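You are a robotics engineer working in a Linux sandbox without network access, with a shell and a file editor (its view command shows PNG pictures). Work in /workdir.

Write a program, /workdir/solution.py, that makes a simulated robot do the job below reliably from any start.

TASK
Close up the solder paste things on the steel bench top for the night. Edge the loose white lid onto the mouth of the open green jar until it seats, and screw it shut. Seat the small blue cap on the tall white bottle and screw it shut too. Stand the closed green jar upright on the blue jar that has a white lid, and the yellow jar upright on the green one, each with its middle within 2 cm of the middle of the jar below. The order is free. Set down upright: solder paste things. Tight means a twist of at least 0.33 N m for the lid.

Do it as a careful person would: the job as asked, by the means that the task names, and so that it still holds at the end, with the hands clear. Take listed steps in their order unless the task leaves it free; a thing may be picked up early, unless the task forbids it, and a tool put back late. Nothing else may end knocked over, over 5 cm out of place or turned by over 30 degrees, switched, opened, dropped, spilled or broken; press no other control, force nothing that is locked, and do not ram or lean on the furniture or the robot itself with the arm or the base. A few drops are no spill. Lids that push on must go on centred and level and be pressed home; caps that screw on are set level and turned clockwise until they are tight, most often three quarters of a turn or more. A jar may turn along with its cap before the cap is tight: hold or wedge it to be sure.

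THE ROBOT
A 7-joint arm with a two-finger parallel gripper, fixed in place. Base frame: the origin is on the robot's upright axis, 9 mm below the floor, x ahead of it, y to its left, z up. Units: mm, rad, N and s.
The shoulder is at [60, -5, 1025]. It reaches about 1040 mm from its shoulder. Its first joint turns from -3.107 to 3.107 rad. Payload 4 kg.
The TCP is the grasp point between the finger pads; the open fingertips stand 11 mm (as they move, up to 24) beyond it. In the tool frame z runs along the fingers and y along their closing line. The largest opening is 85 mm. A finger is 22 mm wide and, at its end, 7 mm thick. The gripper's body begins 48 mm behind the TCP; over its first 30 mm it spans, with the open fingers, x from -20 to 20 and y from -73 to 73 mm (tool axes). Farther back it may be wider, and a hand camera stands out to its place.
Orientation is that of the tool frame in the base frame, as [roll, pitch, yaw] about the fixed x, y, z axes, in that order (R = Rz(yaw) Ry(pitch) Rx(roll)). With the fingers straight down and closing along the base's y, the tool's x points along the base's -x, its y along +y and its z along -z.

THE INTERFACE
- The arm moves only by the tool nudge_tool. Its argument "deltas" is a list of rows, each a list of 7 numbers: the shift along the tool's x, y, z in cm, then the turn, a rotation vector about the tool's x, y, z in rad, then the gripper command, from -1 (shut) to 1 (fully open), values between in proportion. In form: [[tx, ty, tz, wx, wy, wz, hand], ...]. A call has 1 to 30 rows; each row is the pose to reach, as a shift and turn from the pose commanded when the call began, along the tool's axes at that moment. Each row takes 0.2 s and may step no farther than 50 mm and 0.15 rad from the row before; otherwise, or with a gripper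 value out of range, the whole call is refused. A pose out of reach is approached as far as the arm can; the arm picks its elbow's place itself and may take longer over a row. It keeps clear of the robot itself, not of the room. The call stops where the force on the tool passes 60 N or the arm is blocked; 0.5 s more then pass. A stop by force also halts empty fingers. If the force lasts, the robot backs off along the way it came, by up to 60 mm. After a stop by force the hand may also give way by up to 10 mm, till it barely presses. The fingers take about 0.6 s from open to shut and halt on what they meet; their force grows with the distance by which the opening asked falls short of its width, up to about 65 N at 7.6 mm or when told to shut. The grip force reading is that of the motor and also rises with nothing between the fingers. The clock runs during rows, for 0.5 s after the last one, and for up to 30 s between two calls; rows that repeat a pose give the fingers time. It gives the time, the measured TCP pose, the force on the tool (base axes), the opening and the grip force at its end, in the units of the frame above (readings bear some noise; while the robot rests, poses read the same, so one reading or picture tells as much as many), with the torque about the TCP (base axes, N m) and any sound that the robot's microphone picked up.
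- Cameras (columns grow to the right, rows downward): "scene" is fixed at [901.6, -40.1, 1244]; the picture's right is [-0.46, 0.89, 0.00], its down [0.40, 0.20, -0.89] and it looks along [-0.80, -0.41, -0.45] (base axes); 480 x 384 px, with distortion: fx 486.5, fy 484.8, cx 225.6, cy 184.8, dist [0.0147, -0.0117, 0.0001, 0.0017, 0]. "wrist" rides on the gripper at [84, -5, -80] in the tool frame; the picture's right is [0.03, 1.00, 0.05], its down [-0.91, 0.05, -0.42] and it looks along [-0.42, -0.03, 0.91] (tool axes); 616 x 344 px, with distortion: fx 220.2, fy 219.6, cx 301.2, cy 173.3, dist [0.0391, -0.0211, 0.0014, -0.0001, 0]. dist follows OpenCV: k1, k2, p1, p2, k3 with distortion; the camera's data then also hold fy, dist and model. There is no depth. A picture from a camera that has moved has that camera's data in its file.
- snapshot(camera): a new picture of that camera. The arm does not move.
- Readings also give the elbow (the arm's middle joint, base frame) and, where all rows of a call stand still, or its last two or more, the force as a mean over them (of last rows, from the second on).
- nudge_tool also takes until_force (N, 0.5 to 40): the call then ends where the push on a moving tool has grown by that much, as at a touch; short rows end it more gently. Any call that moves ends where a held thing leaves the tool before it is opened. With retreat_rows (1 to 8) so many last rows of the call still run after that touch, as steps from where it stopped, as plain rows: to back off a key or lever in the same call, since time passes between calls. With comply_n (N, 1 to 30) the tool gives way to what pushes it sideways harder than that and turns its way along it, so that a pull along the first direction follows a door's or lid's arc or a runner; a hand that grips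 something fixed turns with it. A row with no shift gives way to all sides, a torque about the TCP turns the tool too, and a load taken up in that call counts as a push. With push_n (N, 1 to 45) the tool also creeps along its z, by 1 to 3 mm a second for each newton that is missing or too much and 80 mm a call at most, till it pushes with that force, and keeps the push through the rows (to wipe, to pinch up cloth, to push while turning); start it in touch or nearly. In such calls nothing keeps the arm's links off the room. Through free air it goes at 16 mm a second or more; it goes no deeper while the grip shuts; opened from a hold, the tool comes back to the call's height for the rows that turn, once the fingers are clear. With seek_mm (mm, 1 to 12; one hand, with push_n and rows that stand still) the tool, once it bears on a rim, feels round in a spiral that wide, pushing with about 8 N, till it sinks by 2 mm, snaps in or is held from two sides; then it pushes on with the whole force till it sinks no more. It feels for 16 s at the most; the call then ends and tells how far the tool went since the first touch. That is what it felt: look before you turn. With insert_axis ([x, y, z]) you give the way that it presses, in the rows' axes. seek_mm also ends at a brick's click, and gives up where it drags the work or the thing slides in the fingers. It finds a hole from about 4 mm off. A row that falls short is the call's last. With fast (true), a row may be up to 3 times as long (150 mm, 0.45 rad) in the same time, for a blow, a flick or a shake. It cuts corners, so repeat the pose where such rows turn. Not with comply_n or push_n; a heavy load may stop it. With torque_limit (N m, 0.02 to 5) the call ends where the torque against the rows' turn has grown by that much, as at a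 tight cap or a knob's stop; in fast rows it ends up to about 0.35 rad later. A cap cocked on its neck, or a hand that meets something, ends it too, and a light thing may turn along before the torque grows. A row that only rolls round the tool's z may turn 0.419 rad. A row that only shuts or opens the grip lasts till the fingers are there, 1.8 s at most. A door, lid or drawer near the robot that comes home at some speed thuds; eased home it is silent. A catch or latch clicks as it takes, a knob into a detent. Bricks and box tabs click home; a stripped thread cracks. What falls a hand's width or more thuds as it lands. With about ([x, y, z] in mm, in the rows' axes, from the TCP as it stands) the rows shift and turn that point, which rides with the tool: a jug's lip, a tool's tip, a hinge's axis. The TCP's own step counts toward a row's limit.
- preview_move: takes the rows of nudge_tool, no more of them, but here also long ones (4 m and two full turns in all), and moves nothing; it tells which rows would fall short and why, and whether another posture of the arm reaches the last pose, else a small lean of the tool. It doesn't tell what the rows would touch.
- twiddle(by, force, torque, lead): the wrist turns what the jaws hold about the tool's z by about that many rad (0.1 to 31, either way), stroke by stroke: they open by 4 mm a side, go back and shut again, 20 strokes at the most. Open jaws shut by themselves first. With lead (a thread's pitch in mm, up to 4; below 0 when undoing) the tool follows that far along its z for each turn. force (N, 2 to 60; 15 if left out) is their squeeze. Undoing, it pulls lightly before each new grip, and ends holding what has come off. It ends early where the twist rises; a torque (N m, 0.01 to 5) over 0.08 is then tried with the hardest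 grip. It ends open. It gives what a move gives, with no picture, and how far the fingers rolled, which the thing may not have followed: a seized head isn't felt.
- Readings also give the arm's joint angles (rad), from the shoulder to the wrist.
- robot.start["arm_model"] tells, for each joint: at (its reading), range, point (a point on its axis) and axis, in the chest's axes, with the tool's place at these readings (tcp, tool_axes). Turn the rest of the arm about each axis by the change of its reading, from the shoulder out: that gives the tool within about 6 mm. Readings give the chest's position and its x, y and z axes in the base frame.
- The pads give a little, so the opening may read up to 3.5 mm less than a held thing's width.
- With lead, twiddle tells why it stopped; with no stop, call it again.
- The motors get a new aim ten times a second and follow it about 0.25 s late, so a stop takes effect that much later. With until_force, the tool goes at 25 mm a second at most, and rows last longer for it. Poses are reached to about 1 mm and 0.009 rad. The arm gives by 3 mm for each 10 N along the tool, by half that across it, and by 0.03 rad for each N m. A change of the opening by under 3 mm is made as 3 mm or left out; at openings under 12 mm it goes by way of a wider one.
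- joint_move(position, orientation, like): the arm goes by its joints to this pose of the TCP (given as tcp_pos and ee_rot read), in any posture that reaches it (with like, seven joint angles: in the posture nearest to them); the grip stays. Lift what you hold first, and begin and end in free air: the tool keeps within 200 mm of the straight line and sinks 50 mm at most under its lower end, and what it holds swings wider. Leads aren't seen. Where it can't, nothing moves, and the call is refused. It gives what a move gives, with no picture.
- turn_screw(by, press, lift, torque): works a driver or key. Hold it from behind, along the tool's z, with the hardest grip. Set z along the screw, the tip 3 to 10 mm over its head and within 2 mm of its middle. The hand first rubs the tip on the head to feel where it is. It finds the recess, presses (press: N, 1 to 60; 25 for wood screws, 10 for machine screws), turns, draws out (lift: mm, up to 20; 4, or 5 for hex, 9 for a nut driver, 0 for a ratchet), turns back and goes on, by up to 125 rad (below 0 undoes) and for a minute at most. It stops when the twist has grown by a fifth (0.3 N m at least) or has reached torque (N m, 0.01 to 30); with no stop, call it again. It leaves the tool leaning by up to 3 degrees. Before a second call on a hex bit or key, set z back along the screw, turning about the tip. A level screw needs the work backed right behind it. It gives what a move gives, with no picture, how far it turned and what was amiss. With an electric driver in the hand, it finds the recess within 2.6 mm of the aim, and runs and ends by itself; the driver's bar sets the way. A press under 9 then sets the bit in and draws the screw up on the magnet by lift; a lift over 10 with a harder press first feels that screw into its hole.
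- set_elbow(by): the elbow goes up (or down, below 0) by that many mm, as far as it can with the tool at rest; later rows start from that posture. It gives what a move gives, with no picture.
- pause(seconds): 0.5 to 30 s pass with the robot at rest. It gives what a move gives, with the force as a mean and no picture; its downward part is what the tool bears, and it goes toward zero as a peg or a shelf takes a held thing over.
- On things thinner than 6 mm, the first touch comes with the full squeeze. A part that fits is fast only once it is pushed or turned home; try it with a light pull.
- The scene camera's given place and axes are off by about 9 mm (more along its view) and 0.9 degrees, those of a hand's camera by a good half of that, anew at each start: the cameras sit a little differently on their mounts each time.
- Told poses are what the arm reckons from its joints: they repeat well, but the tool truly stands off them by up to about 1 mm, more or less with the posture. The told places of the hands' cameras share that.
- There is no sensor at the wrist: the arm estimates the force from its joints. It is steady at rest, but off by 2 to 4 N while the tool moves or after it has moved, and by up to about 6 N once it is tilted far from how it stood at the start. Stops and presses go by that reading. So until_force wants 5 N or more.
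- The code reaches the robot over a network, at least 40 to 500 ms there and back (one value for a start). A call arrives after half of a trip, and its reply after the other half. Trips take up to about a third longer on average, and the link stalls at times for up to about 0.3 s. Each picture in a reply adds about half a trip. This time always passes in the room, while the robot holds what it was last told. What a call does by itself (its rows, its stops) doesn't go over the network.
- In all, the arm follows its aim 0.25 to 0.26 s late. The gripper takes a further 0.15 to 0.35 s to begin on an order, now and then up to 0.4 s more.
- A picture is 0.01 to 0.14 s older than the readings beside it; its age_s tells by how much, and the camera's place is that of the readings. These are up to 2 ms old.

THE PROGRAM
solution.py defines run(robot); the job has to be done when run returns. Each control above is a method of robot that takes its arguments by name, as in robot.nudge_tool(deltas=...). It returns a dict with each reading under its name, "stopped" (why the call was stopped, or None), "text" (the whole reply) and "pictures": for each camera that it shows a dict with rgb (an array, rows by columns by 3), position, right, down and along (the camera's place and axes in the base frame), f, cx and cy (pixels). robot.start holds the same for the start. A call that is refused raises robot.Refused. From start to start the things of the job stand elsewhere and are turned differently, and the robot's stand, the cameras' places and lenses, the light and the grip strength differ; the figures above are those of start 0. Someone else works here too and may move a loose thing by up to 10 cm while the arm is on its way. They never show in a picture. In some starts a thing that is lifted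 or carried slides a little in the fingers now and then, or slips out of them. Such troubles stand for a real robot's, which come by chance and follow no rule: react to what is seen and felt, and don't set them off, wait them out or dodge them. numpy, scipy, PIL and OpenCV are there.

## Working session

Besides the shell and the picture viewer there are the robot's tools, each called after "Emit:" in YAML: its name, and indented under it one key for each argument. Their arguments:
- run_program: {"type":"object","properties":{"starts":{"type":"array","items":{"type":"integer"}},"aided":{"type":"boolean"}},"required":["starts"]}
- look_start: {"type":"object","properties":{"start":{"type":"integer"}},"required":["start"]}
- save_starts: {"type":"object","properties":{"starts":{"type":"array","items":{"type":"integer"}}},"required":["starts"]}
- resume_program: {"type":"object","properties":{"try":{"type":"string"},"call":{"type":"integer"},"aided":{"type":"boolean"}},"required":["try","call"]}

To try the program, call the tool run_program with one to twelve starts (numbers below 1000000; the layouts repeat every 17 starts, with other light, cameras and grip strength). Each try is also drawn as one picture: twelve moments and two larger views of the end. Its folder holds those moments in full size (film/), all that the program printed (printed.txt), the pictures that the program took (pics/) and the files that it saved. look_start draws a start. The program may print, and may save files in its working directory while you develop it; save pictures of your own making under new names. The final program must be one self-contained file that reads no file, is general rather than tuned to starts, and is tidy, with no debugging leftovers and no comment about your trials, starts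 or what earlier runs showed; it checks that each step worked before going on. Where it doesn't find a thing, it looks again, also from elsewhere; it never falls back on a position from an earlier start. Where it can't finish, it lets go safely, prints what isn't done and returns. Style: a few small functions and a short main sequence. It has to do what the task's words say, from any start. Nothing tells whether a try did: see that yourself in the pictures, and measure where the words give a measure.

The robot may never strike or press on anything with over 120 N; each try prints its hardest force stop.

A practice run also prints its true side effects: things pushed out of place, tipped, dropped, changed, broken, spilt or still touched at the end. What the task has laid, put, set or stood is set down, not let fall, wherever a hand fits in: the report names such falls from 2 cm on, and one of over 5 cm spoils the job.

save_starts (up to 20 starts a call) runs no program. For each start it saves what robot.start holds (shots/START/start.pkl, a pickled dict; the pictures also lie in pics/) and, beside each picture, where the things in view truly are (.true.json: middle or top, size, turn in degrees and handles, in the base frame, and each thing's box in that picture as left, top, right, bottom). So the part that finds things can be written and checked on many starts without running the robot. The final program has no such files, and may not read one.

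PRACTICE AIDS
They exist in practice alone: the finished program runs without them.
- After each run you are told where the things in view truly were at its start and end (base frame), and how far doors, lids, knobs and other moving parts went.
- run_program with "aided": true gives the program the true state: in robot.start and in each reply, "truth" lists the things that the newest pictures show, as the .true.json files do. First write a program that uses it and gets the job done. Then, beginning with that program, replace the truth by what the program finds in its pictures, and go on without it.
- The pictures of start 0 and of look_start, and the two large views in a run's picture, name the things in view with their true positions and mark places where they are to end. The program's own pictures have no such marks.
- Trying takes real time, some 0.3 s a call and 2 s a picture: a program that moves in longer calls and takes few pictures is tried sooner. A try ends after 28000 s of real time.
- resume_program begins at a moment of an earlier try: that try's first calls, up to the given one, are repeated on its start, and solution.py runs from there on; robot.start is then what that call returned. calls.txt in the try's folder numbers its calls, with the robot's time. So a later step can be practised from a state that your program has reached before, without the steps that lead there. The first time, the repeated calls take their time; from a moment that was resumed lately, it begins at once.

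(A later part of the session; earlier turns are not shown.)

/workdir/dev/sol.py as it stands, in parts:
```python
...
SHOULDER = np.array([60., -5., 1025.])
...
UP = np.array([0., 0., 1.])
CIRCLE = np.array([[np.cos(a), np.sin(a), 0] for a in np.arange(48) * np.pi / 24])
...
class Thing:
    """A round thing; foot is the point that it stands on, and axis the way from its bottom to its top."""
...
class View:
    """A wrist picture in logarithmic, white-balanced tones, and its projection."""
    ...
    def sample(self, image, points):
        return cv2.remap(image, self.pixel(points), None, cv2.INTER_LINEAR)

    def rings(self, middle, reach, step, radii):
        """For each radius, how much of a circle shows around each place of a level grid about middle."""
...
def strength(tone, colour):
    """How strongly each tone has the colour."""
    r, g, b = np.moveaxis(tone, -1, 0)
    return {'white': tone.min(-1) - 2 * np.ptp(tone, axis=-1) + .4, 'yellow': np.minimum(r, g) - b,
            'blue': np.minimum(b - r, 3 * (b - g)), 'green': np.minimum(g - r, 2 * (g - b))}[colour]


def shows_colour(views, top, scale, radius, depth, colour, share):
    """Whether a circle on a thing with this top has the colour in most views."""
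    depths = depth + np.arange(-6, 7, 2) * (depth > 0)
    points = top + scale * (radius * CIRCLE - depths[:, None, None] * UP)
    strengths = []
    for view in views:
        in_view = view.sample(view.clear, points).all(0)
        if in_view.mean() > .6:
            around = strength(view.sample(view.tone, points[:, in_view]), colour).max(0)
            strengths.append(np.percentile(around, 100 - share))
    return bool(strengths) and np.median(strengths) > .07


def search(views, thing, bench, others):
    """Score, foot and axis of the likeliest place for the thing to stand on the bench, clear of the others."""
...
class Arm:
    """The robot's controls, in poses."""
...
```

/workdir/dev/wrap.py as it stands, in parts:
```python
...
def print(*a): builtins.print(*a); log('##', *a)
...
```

```bash
cd /workdir && sed -n 330,660p solution.py
```

```text
def fingertip(width):
    """How far the fingertips stand beyond the TCP at this opening."""
    return np.interp(width, [0, 32, 60, 85], [24, 23, 19, 11])


def hand_discs(width):
    """The outline of the hand and its camera, as discs (x, y, z, radius) in the tool's axes."""
    discs = [(0, 0, -PALM, 45), (0, 0, -120, 45), (0, 0, -200, 50), (0, 0, -280, 55),
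             (-40, 0, -95, 24), (80, 0, -60, 28)]
    for side in (-1, 1):
        discs += [(0, side * (width / 2 + 2), fingertip(width), 12), (0, side * (width / 2 + 14), -15, 18),
                  (0, side * 50, -55, 22), (62, side * 25, -150, 28)]
    return discs


def overreach(poses):
    """Roughly by how many mm each pose is out of reach, bends the wrist too far, or would flip it over."""
    along = axes(poses).apply(UP)
    wrist = poses[:, :3] - HAND_LENGTH * along - SHOULDER
    span = np.linalg.norm(wrist, axis=1)
    sag = np.arccos(np.clip((span ** 2 + FOREARM ** 2 - UPPER_ARM ** 2) / (2 * span * FOREARM), -1, 1))
    bend = np.arccos((wrist * along).sum(1) / span) - sag
    slope = np.arcsin(wrist[:, 2] / span) - sag
    outward = (wrist * along)[:, :2].sum(1) / np.hypot(wrist[:, 0], wrist[:, 1])
    droop = outward * np.sin(slope) - along[:, 2] * np.cos(slope)
    return np.max([span - STRETCHED, FOLDED - span, 200 * (bend - 2), 100 * (.15 - droop)], axis=0).clip(0)


class Arm:
    """The robot's controls, in poses."""

    def __init__(self, robot):
        self.robot, self.reading, self.opening = robot, robot.start, 85

    @property
    def pose(self):
        place = np.array(self.reading['tcp_pos'], float)
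        heading, tilt, lean = (Rotation.from_euler('xyz', self.reading['ee_rot']) * FINGERS_DOWN).as_euler('ZXY')
        return np.r_[place, (heading - bearing(place) + np.pi) % (2 * np.pi) - np.pi, tilt, lean]

    def nudge(self, rows, **options):
        """Run rows of shifts (mm) and turns in the tool's axes; returns why they stopped, if they did."""
        deltas = np.c_[np.multiply(rows, [.1, .1, .1, 1, 1, 1]), np.full(len(rows), self.opening / 42.5 - 1)]
        self.reading = self.robot.nudge_tool(deltas=deltas.tolist(), **options)
        return self.reading['stopped']

    def rest(self):
        self.reading = self.robot.pause(seconds=.5)
        return self.reading

    def grip(self, opening):
        self.opening = min(opening, 85)
        self.nudge(np.zeros((1, 6)))

    def press(self, force):
        """Push down with this force, giving way to all sides."""
        self.nudge(np.zeros((8, 6)), push_n=force, comply_n=1)

    def move(self, goal, **options):
        """Go straight to the pose; returns why the arm stopped short, if it did."""
        for _ in range(4):
            start = self.pose
            count = int(np.linalg.norm((goal - start)[:3]) / 30 + abs(goal - start)[3:].sum() / .14) + 1
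            path, into_tool = np.linspace(start, goal, count + 1)[1:31], axes(start).inv()
            rows = np.c_[into_tool.apply(path[:, :3] - start[:3]), (into_tool * axes(path)).as_rotvec()]
            if self.nudge(rows, **options) or count <= 30:
                break
        return self.reading['stopped']

    def settle(self, goal):
        """Correct what is left of the way to the pose."""
        for _ in range(3):
            if np.any(abs(self.pose - goal) > [.6, .6, 1, .03, .01, .01]):
                self.move(goal)
        if np.linalg.norm((self.pose - goal)[:3]) > 4:
            raise Surprise('the hand did not get to its place')

    def swing(self, goal):
        """Go to the pose by the joints, so that the elbow ends up on top."""
        posture = [float(bearing(goal)), 0, 0, 1.5, 0, 1.2, float(goal[3])]
        try:
            self.reading = self.robot.joint_move(position=goal[:3].tolist(), like=posture,
                                                 orientation=axes(goal).as_euler('xyz').tolist())
        except self.robot.Refused:
            self.move(goal)


# ---------------------------------------------------------------- getting about the bench

class Scout(Arm):
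    """The arm, with what it knows of the bench."""

    def __init__(self, robot):
        super().__init__(robot)
        self.things, self.columns = [], np.zeros((0, 4))
        self.bench, self.ground = None, None   # its height, and places amid the things that are sure to be on it
        self.held, self.hold, self.span = None, None, 0   # the load, the pose in which it was taken, and its width
        self.mount, self.sides = np.zeros(6), itertools.cycle((1, -1))
        self.survey_height = min(self.pose[2] + 20, 1220)
        self.camera = axes(self.pose).inv().apply(robot.start['pictures']['wrist']['position'] - self.pose[:3])

    def look(self):
        return View(self.robot.snapshot(camera='wrist')['pictures']['wrist'], self.pose, self.mount)

    def on_bench(self, thing):
        return thing.foot[2] < self.bench + 5

    def obstacles(self, *ignored):
        """Columns (x, y, top, radius) for the furniture and the things."""
        things = [thing for thing in self.things if thing not in (self.held, *ignored)]
        return np.array([*self.columns, *([*thing.top, thing.radius] for thing in things),
                         *([*(thing.top - 15 * UP), thing.girth] for thing in things)]).reshape(-1, 4)

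    def risk(self, poses, width, *ignored):
        """A cost for each pose that grows as the hand or its load gets near anything, or out of reach."""
        columns, tool, discs = self.obstacles(*ignored), axes(poses), hand_discs(min(width, 85))
        columns = columns[distance(columns, poses.mean(0)) < np.ptp(poses[:, :2], axis=0).sum() + 300]
        if self.held and self.held not in ignored:
            discs.append((*axes(self.hold).inv().apply(-self.held.grip_height * UP), self.held.girth))
        cost = 100 * overreach(poses)
        for *offset, radius in discs:
            middle = poses[:, :3] + tool.apply(offset) - np.outer(radius * abs(poses[:, 5]), UP)
            beside = distance(middle[:, None], columns) - radius - columns[:, 3]
            gap = np.maximum(beside, middle[:, 2:] - columns[:, 2]).min(1, initial=MARGIN)
            cost += (MARGIN - gap) ** 2
        return cost

    def route(self, goal):
        """The shortest way to the pose that keeps clear: up, across, perhaps nearer the robot, and down."""
        ends, routes = np.array([self.pose, goal]), []
        inward = (SHOULDER - ends[:, :3])[:, :2] / distance(ends, SHOULDER)[:, None]
        heights = np.linspace(ends[:, 2].min(), self.survey_height, 9)
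        for height, *pulls in itertools.product(heights, (0, 50, 120), (0, 50, 120)):
            vias = np.c_[ends[:, :2] + inward * np.c_[pulls], np.maximum(ends[:, 2], height), ends[:, 3:]]
            routes.append(np.array([ends[0], *vias, goal]))
        best, lowest = None, np.inf
        for route in sorted(routes, key=length):
            if length(route) < lowest:
                legs = [np.linspace(*leg, int(length(leg) / 15) + 2)[1:] for leg in zip(route, route[1:])]
                cost = length(route) + self.risk(np.vstack(legs), self.reading['grip_width']).sum()
                best, lowest = (route, cost) if cost < lowest else (best, lowest)
        return best

    def travel(self, goal):
        """Go to the pose round the obstacles, ready to stop at a touch on the way down."""
        route = self.route(goal)
        for before, pose in zip(route, route[1:]):
            guard = {'until_force': 12} if pose[2] < before[2] - 5 else {}
            stopped = length([before, pose]) > 0 and self.move(pose, **guard)
            self.check_grip()
            if stopped:
                raise Surprise('the hand met something on its way')

    def check_grip(self):
        """If the load has gone, expect it upright on whatever is under the hand."""
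        load, width = self.held, self.reading['grip_width']
        if load and not (self.reading['grasp_force'] > 4 and self.span - 6 < width < 2 * load.girth + 6):
            levels = [thing.top[2] - SEAT_DEPTH.get(load.name, 0) / 2 for thing in self.things
                      if thing is not load and distance(thing.top, self.pose) < thing.radius]
            load.foot, load.axis = np.r_[self.pose[:2], max([self.bench, *levels])], UP
            self.held, load.in_doubt = None, True
            raise Trouble(f'the {load.name} is not in the fingers')

    def sweep(self):
        """Views of the bench from a zigzag arc around the robot, with the hand the other way round each time."""
        side, views = next(self.sides), []
        angles = np.radians(np.arange(-120, 25, 8) + 8 * side)
        places = SHOULDER[:2] + np.resize([400, 460], (len(angles), 1)) * np.c_[np.cos(angles), np.sin(angles)]
        poses = [np.r_[place, self.survey_height, side * 1.57, -side * .45, 0] for place in places]
        if distance(self.pose, poses[0]) > distance(self.pose, poses[-1]):
            poses.reverse()
        if self.things:
            self.travel(min(poses, key=lambda pose: distance(pose, self.pose)))
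        self.swing(poses[0])
        for pose in poses:
            self.move(pose)
            self.rest()
            views.append(self.look())
        return views

    def find_all(self, views):
        """Bring the places of the things up to date, as far as the views show them; returns those found."""
        found = []
        for thing in self.things:
            sightings = [search(views, thing, self.bench, found)]
            if thing.in_doubt and sightings[0][0] < .85:
                sightings.append(search_fallen(views, thing, self.bench, self.obstacles(thing)))
            score, *place = max(sightings, key=lambda sighting: sighting[0])
            if score:
                thing.foot, thing.axis = place
                found.append(thing)
        return found

    def identify(self, views, bench):
        """Find the six things and the furniture on a bench of this height."""
        self.bench = bench
        self.things = [Thing(name, bench) for name in ('yellow jar', 'blue jar', 'open jar', 'bottle', 'cap', 'lid')]
        self.things = self.find_all(views)
        self.columns = furniture(views, self.things, bench)
        if len(self.things) < 6:
            raise Trouble(f'only these were found: {[thing.name for thing in self.things]}')
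        self.ground = np.random.default_rng(0).dirichlet([.5] * 6, 300) @ [thing.foot for thing in self.things]

    def touch(self, thing, place, depth, leans=(0,)):
        """Bring the shut fingertips down on the thing at this place, or at most this deep under it."""
        poses = shifted(np.vstack([fan(place, lean=lean) for lean in leans]), -fingertip(0) * UP)
        cost = self.risk(poses, 0, thing) + abs(poses[:, 3] - self.pose[3]) + 200 * abs(poses[:, 5])
        self.grip(0)
        self.travel(raised(poses[cost.argmin()], 26))
        self.move(raised(poses[cost.argmin()], -depth), until_force=6)

    def feel_top(self, thing, depth):
        """The height at which the fingers touch the thing's middle, down to this depth under its top."""
        self.touch(thing, thing.top, depth)
        top = self.pose[2] - fingertip(0)
        self.move(raised(self.pose, 26))
        self.grip(85)
        return top

    def calibrate(self, jar, far_views):
        """Feel the height of the jar, and true up the camera on it."""
        views = [self.look_down_on(jar)]
        for yaws in (YAWS[32:41], YAWS[18:27], YAWS[4:13]):
            poses = fan(jar.top + 50 * UP, yaws)
            self.travel(poses[np.argmin(self.risk(poses, 85) + abs(yaws - yaws.mean()))])
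            views.append(self.look())
        top = pinpoint(views[0], jar, 25)
        if top is None:
            raise Trouble(f'the {jar.name} is not where it was seen')
        jar.foot[:2] = top[:2]
        jar.foot[2] = self.feel_top(jar, 30) - jar.height
        for _ in range(3):
            mount, misfit = fit_mount(views + far_views, jar)
        if sum(misfit < 1) < 7 or misfit[:4].max() > 1.5:
            raise Trouble(f'the views of the {jar.name} do not agree')
        self.mount = mount

    def look_down_on(self, thing):
        """A view with the camera straight above the thing."""
        poses = [fan(thing.top + height * UP, YAWS[2:-2], lean) for height in (135, 175, 215) for lean in (0, -.3, -.6)]
        poses = shifted(np.vstack(poses), -self.camera - self.mount[:3])
        cost = poses[:, 2] + 10 * abs(poses[:, 3] - self.pose[3]) + 500 * abs(poses[:, 5])
        self.travel(poses[np.argmin(cost + self.risk(poses, self.reading['grip_width']))])
        self.rest()
        return self.look()

    def locate(self, thing):
        """Bring the thing's place up to date by looking down on it."""
        for _ in range(3):
            view = self.look_down_on(thing)
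            top = pinpoint(view, thing)
            if top is None or not shows_colour([view], top, thing.scale, *thing.colours[0]):
                break
            correction, thing.foot[:2] = distance(top, thing.top), top[:2]
            if correction < 8:
                return
        thing.in_doubt = True
        raise Surprise(f'the {thing.name} is not standing where it was')


# ---------------------------------------------------------------- handling

class Worker(Scout):
    """The arm at work."""

    def access(self, thing, poses, width, gap):
        """The risk of each pose for gripping the thing, and of coming at it from this gap."""
        return sum(self.risk(stage, width + 20, thing) for stage in (poses, shifted(poses, -gap * UP)))

    def best_hold(self, thing, foot, lean):
        """Cost and pose of the best way to hold the thing while it stands at foot."""
        poses = fan(foot + (thing.grip_height + 6 * abs(lean)) * UP, lean=lean)
        cost = self.access(thing, poses, 2 * thing.waist, thing.grip_depth + 20)
        cost += 3 * abs(YAWS - self.pose[3]) + 10 * np.cos(YAWS) + 50 * abs(lean)
        return cost.min(), poses[cost.argmin()]

    def best_turn(self, place, width, *ignored):
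        """Cost and first pose of the best clockwise stroke of the hand at this place."""
        poses = fan(place)
        cost = self.risk(poses, width, *ignored) + 10 * (1 + np.cos(YAWS)) + 100 * overreach(raised(poses, 30))
        count = round(STROKE / (YAWS[1] - YAWS[0]))
        worst = np.lib.stride_tricks.sliding_window_view(cost, count + 1).max(1)
        return worst.min(), poses[worst.argmin() + count]

    def best_stroke(self, vessel, foot, closure):
        """Cost and first pose of the best stroke for screwing the closure on the vessel at foot."""
        place = foot + (vessel.height - SEAT_DEPTH[closure.name] * vessel.scale + closure.grip_height) * UP
        cost, pose = self.best_turn(place, 2 * closure.waist + 20, vessel, closure)
        return cost + 3 * max(distance(foot, SHOULDER) - FIRM_REACH[closure.name], 0), pose

    def best_wring(self, jar, foot):
        """Cost and first pose of the best stroke with the palm on the jar at foot."""
        return self.best_turn(foot + (jar.height - PALM) * UP, 85, jar)

    def best_catch(self, thing, foot):
        """Cost and pose of the best way to take a thing that lies at foot: by its sides, or a cap by its ends."""
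        poses = np.vstack([athwart(thing, foot, YAWS, lean) for lean in LEANS[:-1]])
        skew = abs(axes(poses).apply([0, 1, 0]) @ thing.axis)
        poses = poses[(skew < .07) | (skew > .997) & (thing.name in SEAT_DEPTH)]
        cost = self.access(thing, poses, 2 * thing.girth + 10, 80) + 50 * abs(poses[:, 5])
        return cost.min(), poses[cost.argmin()]

    def best_tipping(self, thing, foot):
        """Cost and yaw of the best way to tip a thing that lies at foot; the wrist is best swung sideways."""
        cost = sum(self.access(thing, athwart(thing, foot, YAWS, lean), 65, 80) for lean in (0, *QUARTER_TURN))
        cost += 100 * np.cos(YAWS) ** 2
        return cost.min(), YAWS[cost.argmin()]

    def room(self, thing, feet):
        """The gap between the thing and its nearest neighbour, were it at each of these places."""
        columns = self.obstacles(thing)
        return (distance(feet[..., None, :], columns) - columns[:, 3]).min(-1) - thing.girth

    def free_spot(self, thing, plan):
        """A near place on the bench with room for the thing and for the plan."""
        here = np.r_[thing.foot[:2], self.bench]
        spots = here + np.linspace(0, 1, len(self.ground))[:, None] * (self.ground - here)
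        cost = (40 - self.room(thing, spots)).clip(0) ** 2 + .1 * distance(spots, thing.foot)
        return spots[np.argmin(cost + [plan(spot)[0] for spot in spots])]

    def approach(self, pose, width, gap):
        """Open the fingers for a thing of this width, and go to this gap before the pose."""
        self.grip(width + 20)
        self.travel(shifted(pose, -gap * UP))
        self.settle(shifted(pose, -gap * UP))

    def grasp(self, thing, pose, width):
        """Go on to the pose, grip the thing and lift it."""
        if self.move(pose, until_force=8):
            raise Surprise(f'the hand met something on its way to the {thing.name}')
```

```bash
cd /workdir && sed -n 660,1000p solution.py; cat dev/t_col.py
```

```text
            raise Surprise(f'the hand met something on its way to the {thing.name}')
        self.settle(pose)
        self.grip(width - 7)
        self.held, self.hold, self.span = thing, pose, min(width, 2 * thing.waist)
        self.check_grip()
        self.move(raised(pose, 25))
        self.check_grip()

    def line_up(self, thing, destination, leans=LEANS):
        """Bring the fingers over the thing, with a lean that also suits its destination; returns the hold."""
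        self.locate(thing)
        ends = (thing.foot, destination)
        lean = min(leans, key=lambda lean: sum(self.best_hold(thing, foot, lean)[0] for foot in ends))
        pose = self.best_hold(thing, thing.foot, lean)[1]
        self.approach(pose, 2 * thing.waist, thing.grip_depth + 20)
        if self.on_bench(thing) and pinpoint(self.look(), thing, 3) is None:
            thing.in_doubt = True
            raise Surprise(f'the {thing.name} is not standing under the hand')
        return pose

    def pick(self, thing, destination, leans=LEANS):
        self.grasp(thing, self.line_up(thing, destination, leans), 2 * thing.waist)

    def lower(self, pose, clearance):
        """Lower the load from this far above the pose till it bears."""
        self.settle(raised(pose, clearance))
        touched = self.move(raised(pose, -28), until_force=8)
        self.check_grip()
        if not touched:
            raise Surprise(f'there is nothing under the {self.held.name}')

    def proud(self, pose):
        """How far the load stands above its place for this pose, also if it has slid in the fingers."""
        top = self.pose[:3] + (self.held.height - self.held.grip_height) * UP
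        return self.pose[2] - pose[2] + rim_rise(self.look(), top, self.held.radius)

    def set_down(self, foot):
        """Stand the load at foot, and let go once it bears there."""
        pose = self.best_hold(self.held, foot, self.hold[5])[1]
        self.travel(raised(pose, 25))
        self.lower(pose, 25)
        if self.pose[2] > pose[2] + 5 and self.proud(pose) > 8:
            raise Surprise(f'something is in the way of the {self.held.name}')
        self.held.foot = np.array(foot)
        self.let_go()

    def let_go(self):
        """Open the fingers, draw them clear, and bring the elbow back on top."""
        depth, self.held = self.held.grip_depth if self.held else PALM, None
        self.grip(self.reading['grip_width'] + 20)
        self.move(shifted(self.pose, -(depth + 25) * UP))
        self.grip(85)
        self.reading = self.robot.set_elbow(by=400)

    def turn_over(self, thing, pose, spot, yaw, lean):
        """Take a fallen thing in this pose, and lay it on the spot with the hand at this yaw and lean."""
        self.approach(pose, 2 * thing.girth + 10, 80)
        self.grasp(thing, pose, thing.height if endways(thing, pose) else 2 * thing.girth)
        middle = thing.foot + thing.middle_height * UP
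        axis, offset = axes(pose).inv().apply([thing.axis, middle - pose[:3]])
        thing.axis = axes(np.r_[spot, yaw, 0, lean]).apply(axis)
        goal = athwart(thing, spot, [yaw], lean)[0]
        self.travel(raised(goal, 25))
        self.lower(goal, 25)
        thing.foot[:2] = shifted(self.pose, offset)[:2]
        self.let_go()

    def roll_clear(self, jar):
        """If the fingers have no room beside a lying jar, roll it out, but not toward the bench's near edge."""
        across = np.cross(jar.axis, UP)
        way = max((across, -across), key=lambda way: self.room(jar, jar.foot + 40 * way))
        goal = jar.foot + 40 * way
        in_line = self.ground[abs(bearing(self.ground) - bearing(goal)) < .2]
        safe = self.room(jar, goal) > 0 and any(distance(in_line, SHOULDER) < distance(goal, SHOULDER))
        if safe and self.best_catch(jar, jar.foot)[0] > max(1400, 1.3 * self.best_catch(jar, goal)[0]):
            self.touch(jar, jar.foot + 2 * jar.girth * UP - 17 * way, 10, LEANS)
            self.move(raised(self.pose, -3))
            self.move(self.pose + np.r_[80 * way - 2 * UP, 0, 0, 0], until_force=25)
            self.move(raised(self.pose, 40))
            raise Surprise(f'the {jar.name} had to be rolled clear')

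    def stand_up(self, thing):
        """Carry a fallen thing to a roomy spot, and tip it upright there by quarter turns."""
        if thing.name not in SEAT_DEPTH:
            self.roll_clear(thing)
        spot = self.free_spot(thing, lambda foot: self.best_tipping(thing, foot))
        pose, yaw = self.best_catch(thing, thing.foot)[1], self.best_tipping(thing, spot)[1]
        self.turn_over(thing, pose, spot, yaw - endways(thing, pose) * np.copysign(np.pi / 2, yaw), pose[5])
        while thing.axis[2] < .5:
            toward_camera = axes(np.r_[spot, yaw, 0, 0]).inv().apply(thing.axis)[0] > 0
            before, after = QUARTER_TURN if toward_camera else QUARTER_TURN[::-1]
            self.turn_over(thing, athwart(thing, thing.foot, [yaw], before)[0], spot, yaw, after)

    def seat(self, vessel):
        """Edge the held closure about on the vessel's mouth till it sinks on; returns the pose there."""
        self.locate(vessel)
        depth = SEAT_DEPTH[self.held.name] * vessel.scale
        pose, clearance = self.best_stroke(vessel, vessel.foot, self.held)[1], depth + 15
        self.travel(raised(pose, clearance))
        untried = pose[:3] + np.vstack([radius * CIRCLE for radius in np.arange(0, 6, .25)])
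        for _ in range(30):
            self.lower(np.r_[untried[0], pose[3:]], clearance)
            if self.proud(pose) < depth / 2:
                return np.r_[self.pose[:2], pose[2:]]
            untried, clearance = untried[distance(untried, self.pose) > .8], self.pose[2] - pose[2] + 5
        raise Trouble(f'the {self.held.name} did not seat')

    def turn_back(self, seated):
        """Ease off, open the fingers, and turn the hand back to where the closure seated."""
        self.press(8)
        pose = np.r_[self.pose[:2], seated[2:]]
        self.grip(2 * self.held.waist + 14)
        self.move(raised(pose, 4))
        self.settle(pose)

    def clamp(self, push):
        """Grip a held closure hard, and push its vessel onto the bench so that it stands the twist."""
        if self.held:
            self.grip(0)
            self.check_grip()
        self.press(push)

    def stroke(self, turn):
        """Turn the closure under a light push; returns how far it sank."""
        self.clamp(22)
        level = self.pose[2]
        self.nudge(np.outer(np.arange(1, 9) / 8, [0, 0, 0, 0, 0, turn]), push_n=22, torque_limit=.6)
        return level - self.pose[2]

    def tighten(self):
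        """Turn on under a growing push, till the twist is ample or something gives; returns the twist."""
        idle, level, twists = np.mean([self.rest()['torque'][2] for _ in range(5)]), self.pose[2], [0, 0]
        self.clamp(30)
        for push in (30, 30, 30, 30, 35, 40, 45, 45, 55, 55, 55, 55, 55, 55):
            if push <= 45:
                stopped = self.nudge([[0, 0, 0, 0, 0, .1]] * 2, push_n=push)
            else:
                stopped = self.nudge([[0, 0, min((push - self.reading['force'][2]) / 3, 3), 0, 0, .1]])
            twists = sorted([*twists, self.reading['torque'][2] - idle])[-3:]
            if stopped or np.mean(twists) > AMPLE or self.pose[2] < level - 4:
                break
        return np.mean(twists)

    def screw(self, seated):
        """Screw the held closure down from the pose where it seated; returns the twist reached."""
        sunk, twist = 0, 0
        for _ in range(3):
            self.turn_back(seated)
            sunk += self.stroke(STROKE)
        if sunk < 1:
            self.stroke(-STROKE)
            raise Trouble(f'the {self.held.name} did not take the thread')
        for _ in range(3):
            if twist < SURELY_TIGHT:
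                self.turn_back(seated)
                twist = max(twist, self.tighten())
        self.press(8)
        return twist

    def wring(self, jar):
        """Tighten the jar's lid with the palm, which passes on more push than the pads; returns the twist."""
        cost, pose = self.best_wring(jar, jar.foot)
        if cost > 400:
            raise DeadEnd(f'there is no room for the open hand round the {jar.name}')
        self.approach(pose, 85, 75)
        if not self.move(raised(pose, -10), until_force=8) or self.pose[2] > pose[2] + 6:
            raise Surprise(f'the palm did not come to rest on the {jar.name}')
        twist = self.tighten()
        self.press(8)
        jar.foot[:2] = self.pose[:2]
        self.let_go()
        return twist


# ---------------------------------------------------------------- the job

def take_stock(worker):
    """Find the bench's height, the things and the furniture."""
    views = worker.sweep()
    heights = np.arange(.88, 1.13, .0125) * NOMINAL_BENCH
    worker.identify(views, max(heights, key=lambda z: search(views, Thing('yellow jar', z), z, [])[0]))
    jar = min(worker.things[:2], key=lambda jar: distance(jar.foot, SHOULDER))
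    worker.calibrate(jar, views)
    worker.identify(views, jar.top[2] / (1 + SHAPES[jar.name][0] / NOMINAL_BENCH))


def make_room(worker, thing, plan):
    """Move the thing if the plan for it is too cramped or too far off where it stands."""
    if plan(thing.foot)[0] > 150:
        spot = worker.free_spot(thing, plan)
        worker.pick(thing, spot)
        worker.set_down(spot)


def close(worker, vessel, closure):
    """Seat the closure on the vessel and screw it tight."""
    if worker.on_bench(closure):
        worker.locate(vessel)
        make_room(worker, vessel, lambda foot: worker.best_stroke(vessel, foot, closure))
        make_room(worker, closure, lambda foot: worker.best_hold(closure, foot, 0))
    worker.pick(closure, vessel.top, leans=[0])
    vessel.twist = worker.screw(worker.seat(vessel))
    vessel.foot[:2] = worker.pose[:2]
    vessel.become(CLOSED[vessel.name])
    worker.things.remove(closure)
    worker.let_go()
    print(f'The {closure.name} is screwed on with about {vessel.twist:.2f} N m.')


def retighten(worker, jar):
    """Tighten the jar's lid further than the fingers could."""
    make_room(worker, jar, lambda foot: worker.best_wring(jar, foot))
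    worker.locate(jar)
    jar.twist = max(jar.twist, worker.wring(jar))
    print(f'The lid is tightened to about {jar.twist:.2f} N m.')


def stack(worker, upper, lower):
    """Stand one jar on another; from then on the two count as one thing."""
    worker.pick(upper, lower.top)
    worker.locate(lower)
    worker.set_down(lower.top)
    worker.locate(upper)
    offset = distance(upper.top, lower.top)
    if offset > 10:
        raise Trouble(f'the {upper.name} stands {offset:.0f} mm off the middle')
    worker.things.remove(lower)
    upper.foot[2], upper.height = worker.bench, upper.height + lower.height
    print(f'The {upper.name} stands on the {lower.name}, {offset:.0f} mm off its middle.')


def free_hand(worker):
    """Put down whatever is held: on a free spot if one can be reached, else on what is below."""
    for _ in range(3):
        if not worker.held:
            break
        spot = worker.free_spot(worker.held, lambda foot: worker.best_hold(worker.held, foot, worker.hold[5]))
        try:
            worker.move(raised(worker.pose, 30))
            return worker.set_down(spot)
        except Trouble:
            worker.columns = np.vstack([worker.columns, [*spot, 0]])
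    if worker.held:
        worker.move(raised(worker.pose, worker.bench - worker.pose[2]), until_force=8)
    worker.let_go()


def look_around(worker, things):
    """Look all over the bench till those of the things that are in doubt are found."""
    for _ in range(2):
        found = worker.find_all(worker.sweep())
        missing = [thing.name for thing in things if thing.in_doubt and thing not in found]
        if not missing:
            return
    raise DeadEnd(f'the {missing[0]} is nowhere to be seen')


def put_right(worker, thing):
    """See that a thing that may have fallen is upright; a lid or cap that feels hollow is not."""
    if thing.axis[2] < .5:
        worker.stand_up(thing)
    worker.line_up(thing, thing.foot)
    if thing.name in SEAT_DEPTH and worker.on_bench(thing):
        make_room(worker, thing, lambda foot: worker.best_hold(thing, foot, 0))
        if worker.feel_top(thing, 10) < thing.top[2] - 6:
            thing.axis = -UP
            raise Trouble(f'the {thing.name} is upside down')
    thing.in_doubt = False


def attempt(worker, step, *things):
    """Do a step, putting things right and starting over after trouble; says whether it got done."""
    surprised = False
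    for _ in range(15):
        try:
            if things and surprised:
                look_around(worker, things)
            for thing in things:
                if thing.in_doubt:
                    put_right(worker, thing)
            step(worker, *things)
            return True
        except (Trouble, worker.robot.Refused) as trouble:
            print(f'Trouble: {trouble}.')
            free_hand(worker)
            surprised = isinstance(trouble, Surprise)
            if isinstance(trouble, DeadEnd):
                break
    return False


def run(robot):
    worker = Worker(robot)
    cap_tight = lid_tight = on_blue = on_green = False
    if attempt(worker, take_stock):
        yellow, blue, green, bottle, cap, lid = worker.things
        cap_tight = attempt(worker, close, bottle, cap) and bottle.twist >= TIGHT
        closed = attempt(worker, close, green, lid)
        if closed and green.twist < SURELY_TIGHT:
            attempt(worker, retighten, green)
        lid_tight = green.twist >= TIGHT
        on_blue = closed and attempt(worker, stack, green, blue)
        on_green = on_blue and attempt(worker, stack, yellow, green)
    worker.move(raised(worker.pose, 50))
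    for job, done in (('screwing the bottle tight shut', cap_tight), ('screwing the green jar tight shut', lid_tight),
                      ('standing the green jar on the blue one', on_blue),
                      ('standing the yellow jar on the green one', on_green)):
        if not done:
            print(f'Not done: {job}.')
import pickle,sys,glob,re,numpy as np
sys.path.insert(0,'/workdir/dev')
from sol import *
class R: start=None
def vals(views, top, scale, radius, depth, colour, share):
    depths = depth + np.arange(-6, 7, 2) * (depth > 0)
    points = top + scale * (radius * CIRCLE - depths[:, None, None] * UP)
    out=[]
    for view in views:
        in_view = view.sample(view.clear, points).all(0)
        if in_view.mean() > .6:
            out.append(np.percentile(strength(view.sample(view.tone, points[:, in_view]), colour).max(0), 100 - share))
    return np.array(out)
seen=set(); res={}
for f in sorted(glob.glob('/workdir/runs/*/pics.pkl'))[::-1]:
    run=f.split('/')[-2]; st=run.split('start')[1]
    if st in seen or int(run[:3])<16: continue
    D=pickle.load(open(f,'rb'))
    if not isinstance(D,dict) or D.get('bench') is None: continue
    seen.add(st)
    sw=[p for p in D['pics'] if 'sweep' in p['tag']][:19]
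    def mk(m):
        V=[]
        for p in sw:
            a=Arm(R);a.reading=p['reading'];V.append(View(p,a.pose,m))
        return V
    V=mk(D['mount']); found=[]
    for name in ('yellow jar','blue jar','open jar','bottle','cap','lid'):
        th=Thing(name,D['bench'])
        m=re.findall(r'search %s \S+ \[\s*(\S+)\s+(\S+)\s+(\S+?)\s*\]'%name,open(f[:-8]+'log.txt').read().split('pinpoint '+'bottle')[0])
        if not m: continue
        th.foot=np.r_[float(m[-1][0]),float(m[-1][1]),D['bench']]; found.append(th)
    if int(run[:3])>=27 or run[:3]=='023':
        found=[]
        for name in ('yellow jar','blue jar','open jar','bottle','cap','lid'):
            th=Thing(name,D['bench']); s,ft,_=search(V,th,D['bench'],found)
            if s: th.foot=ft; found.append(th)
            elif name=='blue jar' and st=='18': th.foot[:2]=526,-72; found.append(th)
    for v in V: v.remount(np.zeros(6))
    for th in found:
        sc=[cv2.dilate(v.rings(th.top,25,2.5,[th.radius])[0],None) for v in V]
        s,_,off=peak(cv2.blur(np.sort(sc,axis=0)[-4:].mean(0),(3,3)),2.5)
        for c in th.colours:
            x=vals(V,th.top+off,th.scale,*c)
            res.setdefault((th.name,c[2]),[]).append((round(float(np.median(x)),2),round(float(np.percentile(x,70)),2),st))
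        if th.name!='blue jar':
            b=Thing('blue jar',D['bench']); b.foot=th.foot
            x=vals(V,b.top+off,b.scale,*b.colours[1]); res.setdefault((th.name,'as blue jar'),[]).append((-round(float(np.median(x)),2),round(float(np.percentile(x,70)),2),st))
for k,v in res.items(): print(k,len(v),sorted(v)[:5])
```

```bash
cd /workdir && cat > dev/t_id.py <<'EOF'
import pickle,sys,glob,re,numpy as np
sys.path.insert(0,'/workdir/dev')
import sol
from sol import *
class R: start=None
old=sol.shows_colour
def new(views, top, scale, radius, depth, colour, share):
    depths = depth + np.arange(-6, 7, 2) * (depth > 0)
    points = top + scale * (radius * CIRCLE - depths[:, None, None] * UP)
    strengths = []
    for view in views:
        in_view = view.sample(view.clear, points).all(0)
        if in_view.mean() > .6:
            around = strength(view.sample(view.tone, points[:, in_view]), colour).max(0)
            strengths.append(np.percentile(around, 100 - share))
    return bool(strengths) and np.percentile(strengths,65) > .06
seen=set()
for f in sorted(glob.glob('/workdir/runs/*/pics.pkl'))[::-1]:
    run=f.split('/')[-2]; st=run.split('start')[1]
    if st in seen or int(run[:3])<16: continue
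    D=pickle.load(open(f,'rb'))
    if not isinstance(D,dict) or D.get('bench') is None: continue
    seen.add(st)
    sw=[p for p in D['pics'] if 'sweep' in p['tag']][:19]
    V=[]
    for p in sw:
        a=Arm(R);a.reading=p['reading'];V.append(View(p,a.pose,np.zeros(6)))
    out=[]
    found={0:[],1:[]}
    for name in ('yellow jar','blue jar','open jar','bottle','cap','lid'):
        r=[]
        cache={}
        for v in V:
            th=Thing(name,D['bench'])
            cache[id(v)]=View.rings(v,np.r_[SHOULDER[:2], D['bench'] + th.height],850,2.5,[th.radius])
            v.rings=(lambda c: lambda *a: c)(cache[id(v)])
        for k,fn in enumerate((old,new)):
            sol.shows_colour=fn
            th=Thing(name,D['bench']); s,ft,_=search(V,th,D['bench'],found[k])
            if s: th.foot=ft; found[k].append(th)
            r.append((round(float(s),2),None if ft is None else tuple(np.round(ft[:2]).tolist())))
        out.append(r[0][0] if r[0]==r[1] else (name,r))
    print(st,out,flush=True)
EOF
timeout 570 python dev/t_id.py
```

```text
18 [0.94, ('blue jar', [(0.62, (-115.0, -772.0)), (0.9, (518.0, -78.0))]), 0.94, 0.82, 0.94, 0.87]
16 [0.95, 0.91, 0.89, 0.83, 0.93, 0.89]
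1 [0.89, 0.77, 0.89, 0.69, 0.89, 0.67]
9 [0.93, 0.91, 0.91, 0.87, 0.93, 0.81]
5 [0.96, 0.92, 0.93, 0.79, 0.89, 0.89]
3 [0.97, 0.95, 0.77, 0.82, 0.93, 0.84]
124 [0.93, 0.89, 0.89, 0.77, 0.88, 0.78]
115 [0.95, 0.91, 0.87, 0.79, 0.92, 0.81]
112 [0.94, 0.93, 0.87, 0.8, 0.94, 0.93]
111 [0.94, 0.9, 0.91, 0.79, 0.93, 0.83]
110 [0.96, 0.97, 0.89, 0.87, 0.91, 0.98]
109 [0.96, 0.95, 0.89, 0.83, 0.91, 0.71]
108 [0.94, 0.93, 0.82, 0.81, 0.91, 0.81]
107 [0.94, 0.88, 0.92, 0.75, 0.9, 0.8]
106 [0.94, 0.94, 0.79, 0.75, 0.94, 0.9]
105 [0.96, 0.94, 0.78, 0.79, 0.91, 0.82]
104 [0.9, 0.88, 0.93, 0.75, 0.94, 0.81]
103 [0.93, 0.79, 0.93, 0.78, 0.89, 0.75]
102 [0.96, 0.97, 0.91, 0.82, 0.9, 0.92]
101 [0.91, 0.86, 0.9, 0.73, 0.93, 0.82]
4 [0.92, 0.92, 0.77, 0.79, 0.93, 0.92]
48 [0.92, 0.91, 0.91, 0.84, 0.92, 0.81]
42 [0.92, 0.92, 0.88, 0.83, 0.91, 0.82]
38 [0.94, 0.95, 0.77, 0.73, 0.92, 0.92]
37 [0.93, 0.9, 0.79, 0.78, 0.92, 0.77]
22 [0.96, 0.94, 0.93, 0.81, 0.91, 0.87]
17 [0.94, 0.91, 0.91, 0.81, 0.91, 0.86]
50 [0.9, 0.86, 0.89, 0.8, 0.91, 0.83]
43 [0.96, 0.95, 0.92, 0.87, 0.92, 0.89]
41 [0.93, 0.92, 0.84, 0.81, 0.9, 0.83]
30 [0.91, 0.83, 0.88, 0.8, 0.91, 0.76]
28 [0.91, 0.92, 0.81, 0.73, 0.87, 0.91]
12 [0.94, 0.95, 0.93, 0.81, 0.92, 0.9]
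23 [0.94, 0.92, 0.83, 0.75, 0.92, 0.76]
```

```bash
cd /workdir && python - <<'EOF'
s=open('dev/sol.py').read()
s=s.replace("np.median(strengths) > .07","np.percentile(strengths, 65) > .06")
s=s.replace("has the colour in most views.","has the colour in over a third of the views.")
open('dev/sol.py','w').write(s)
EOF
cp dev/sol.py solution.py && cp dev/sol.py dev/sol_v6.py && python -c "import solution" && grep -n "percentile" solution.py && awk 'length>120' solution.py
```

```text
158:            strengths.append(np.percentile(around, 100 - share))
159:    return bool(strengths) and np.percentile(strengths, 65) > .06
```

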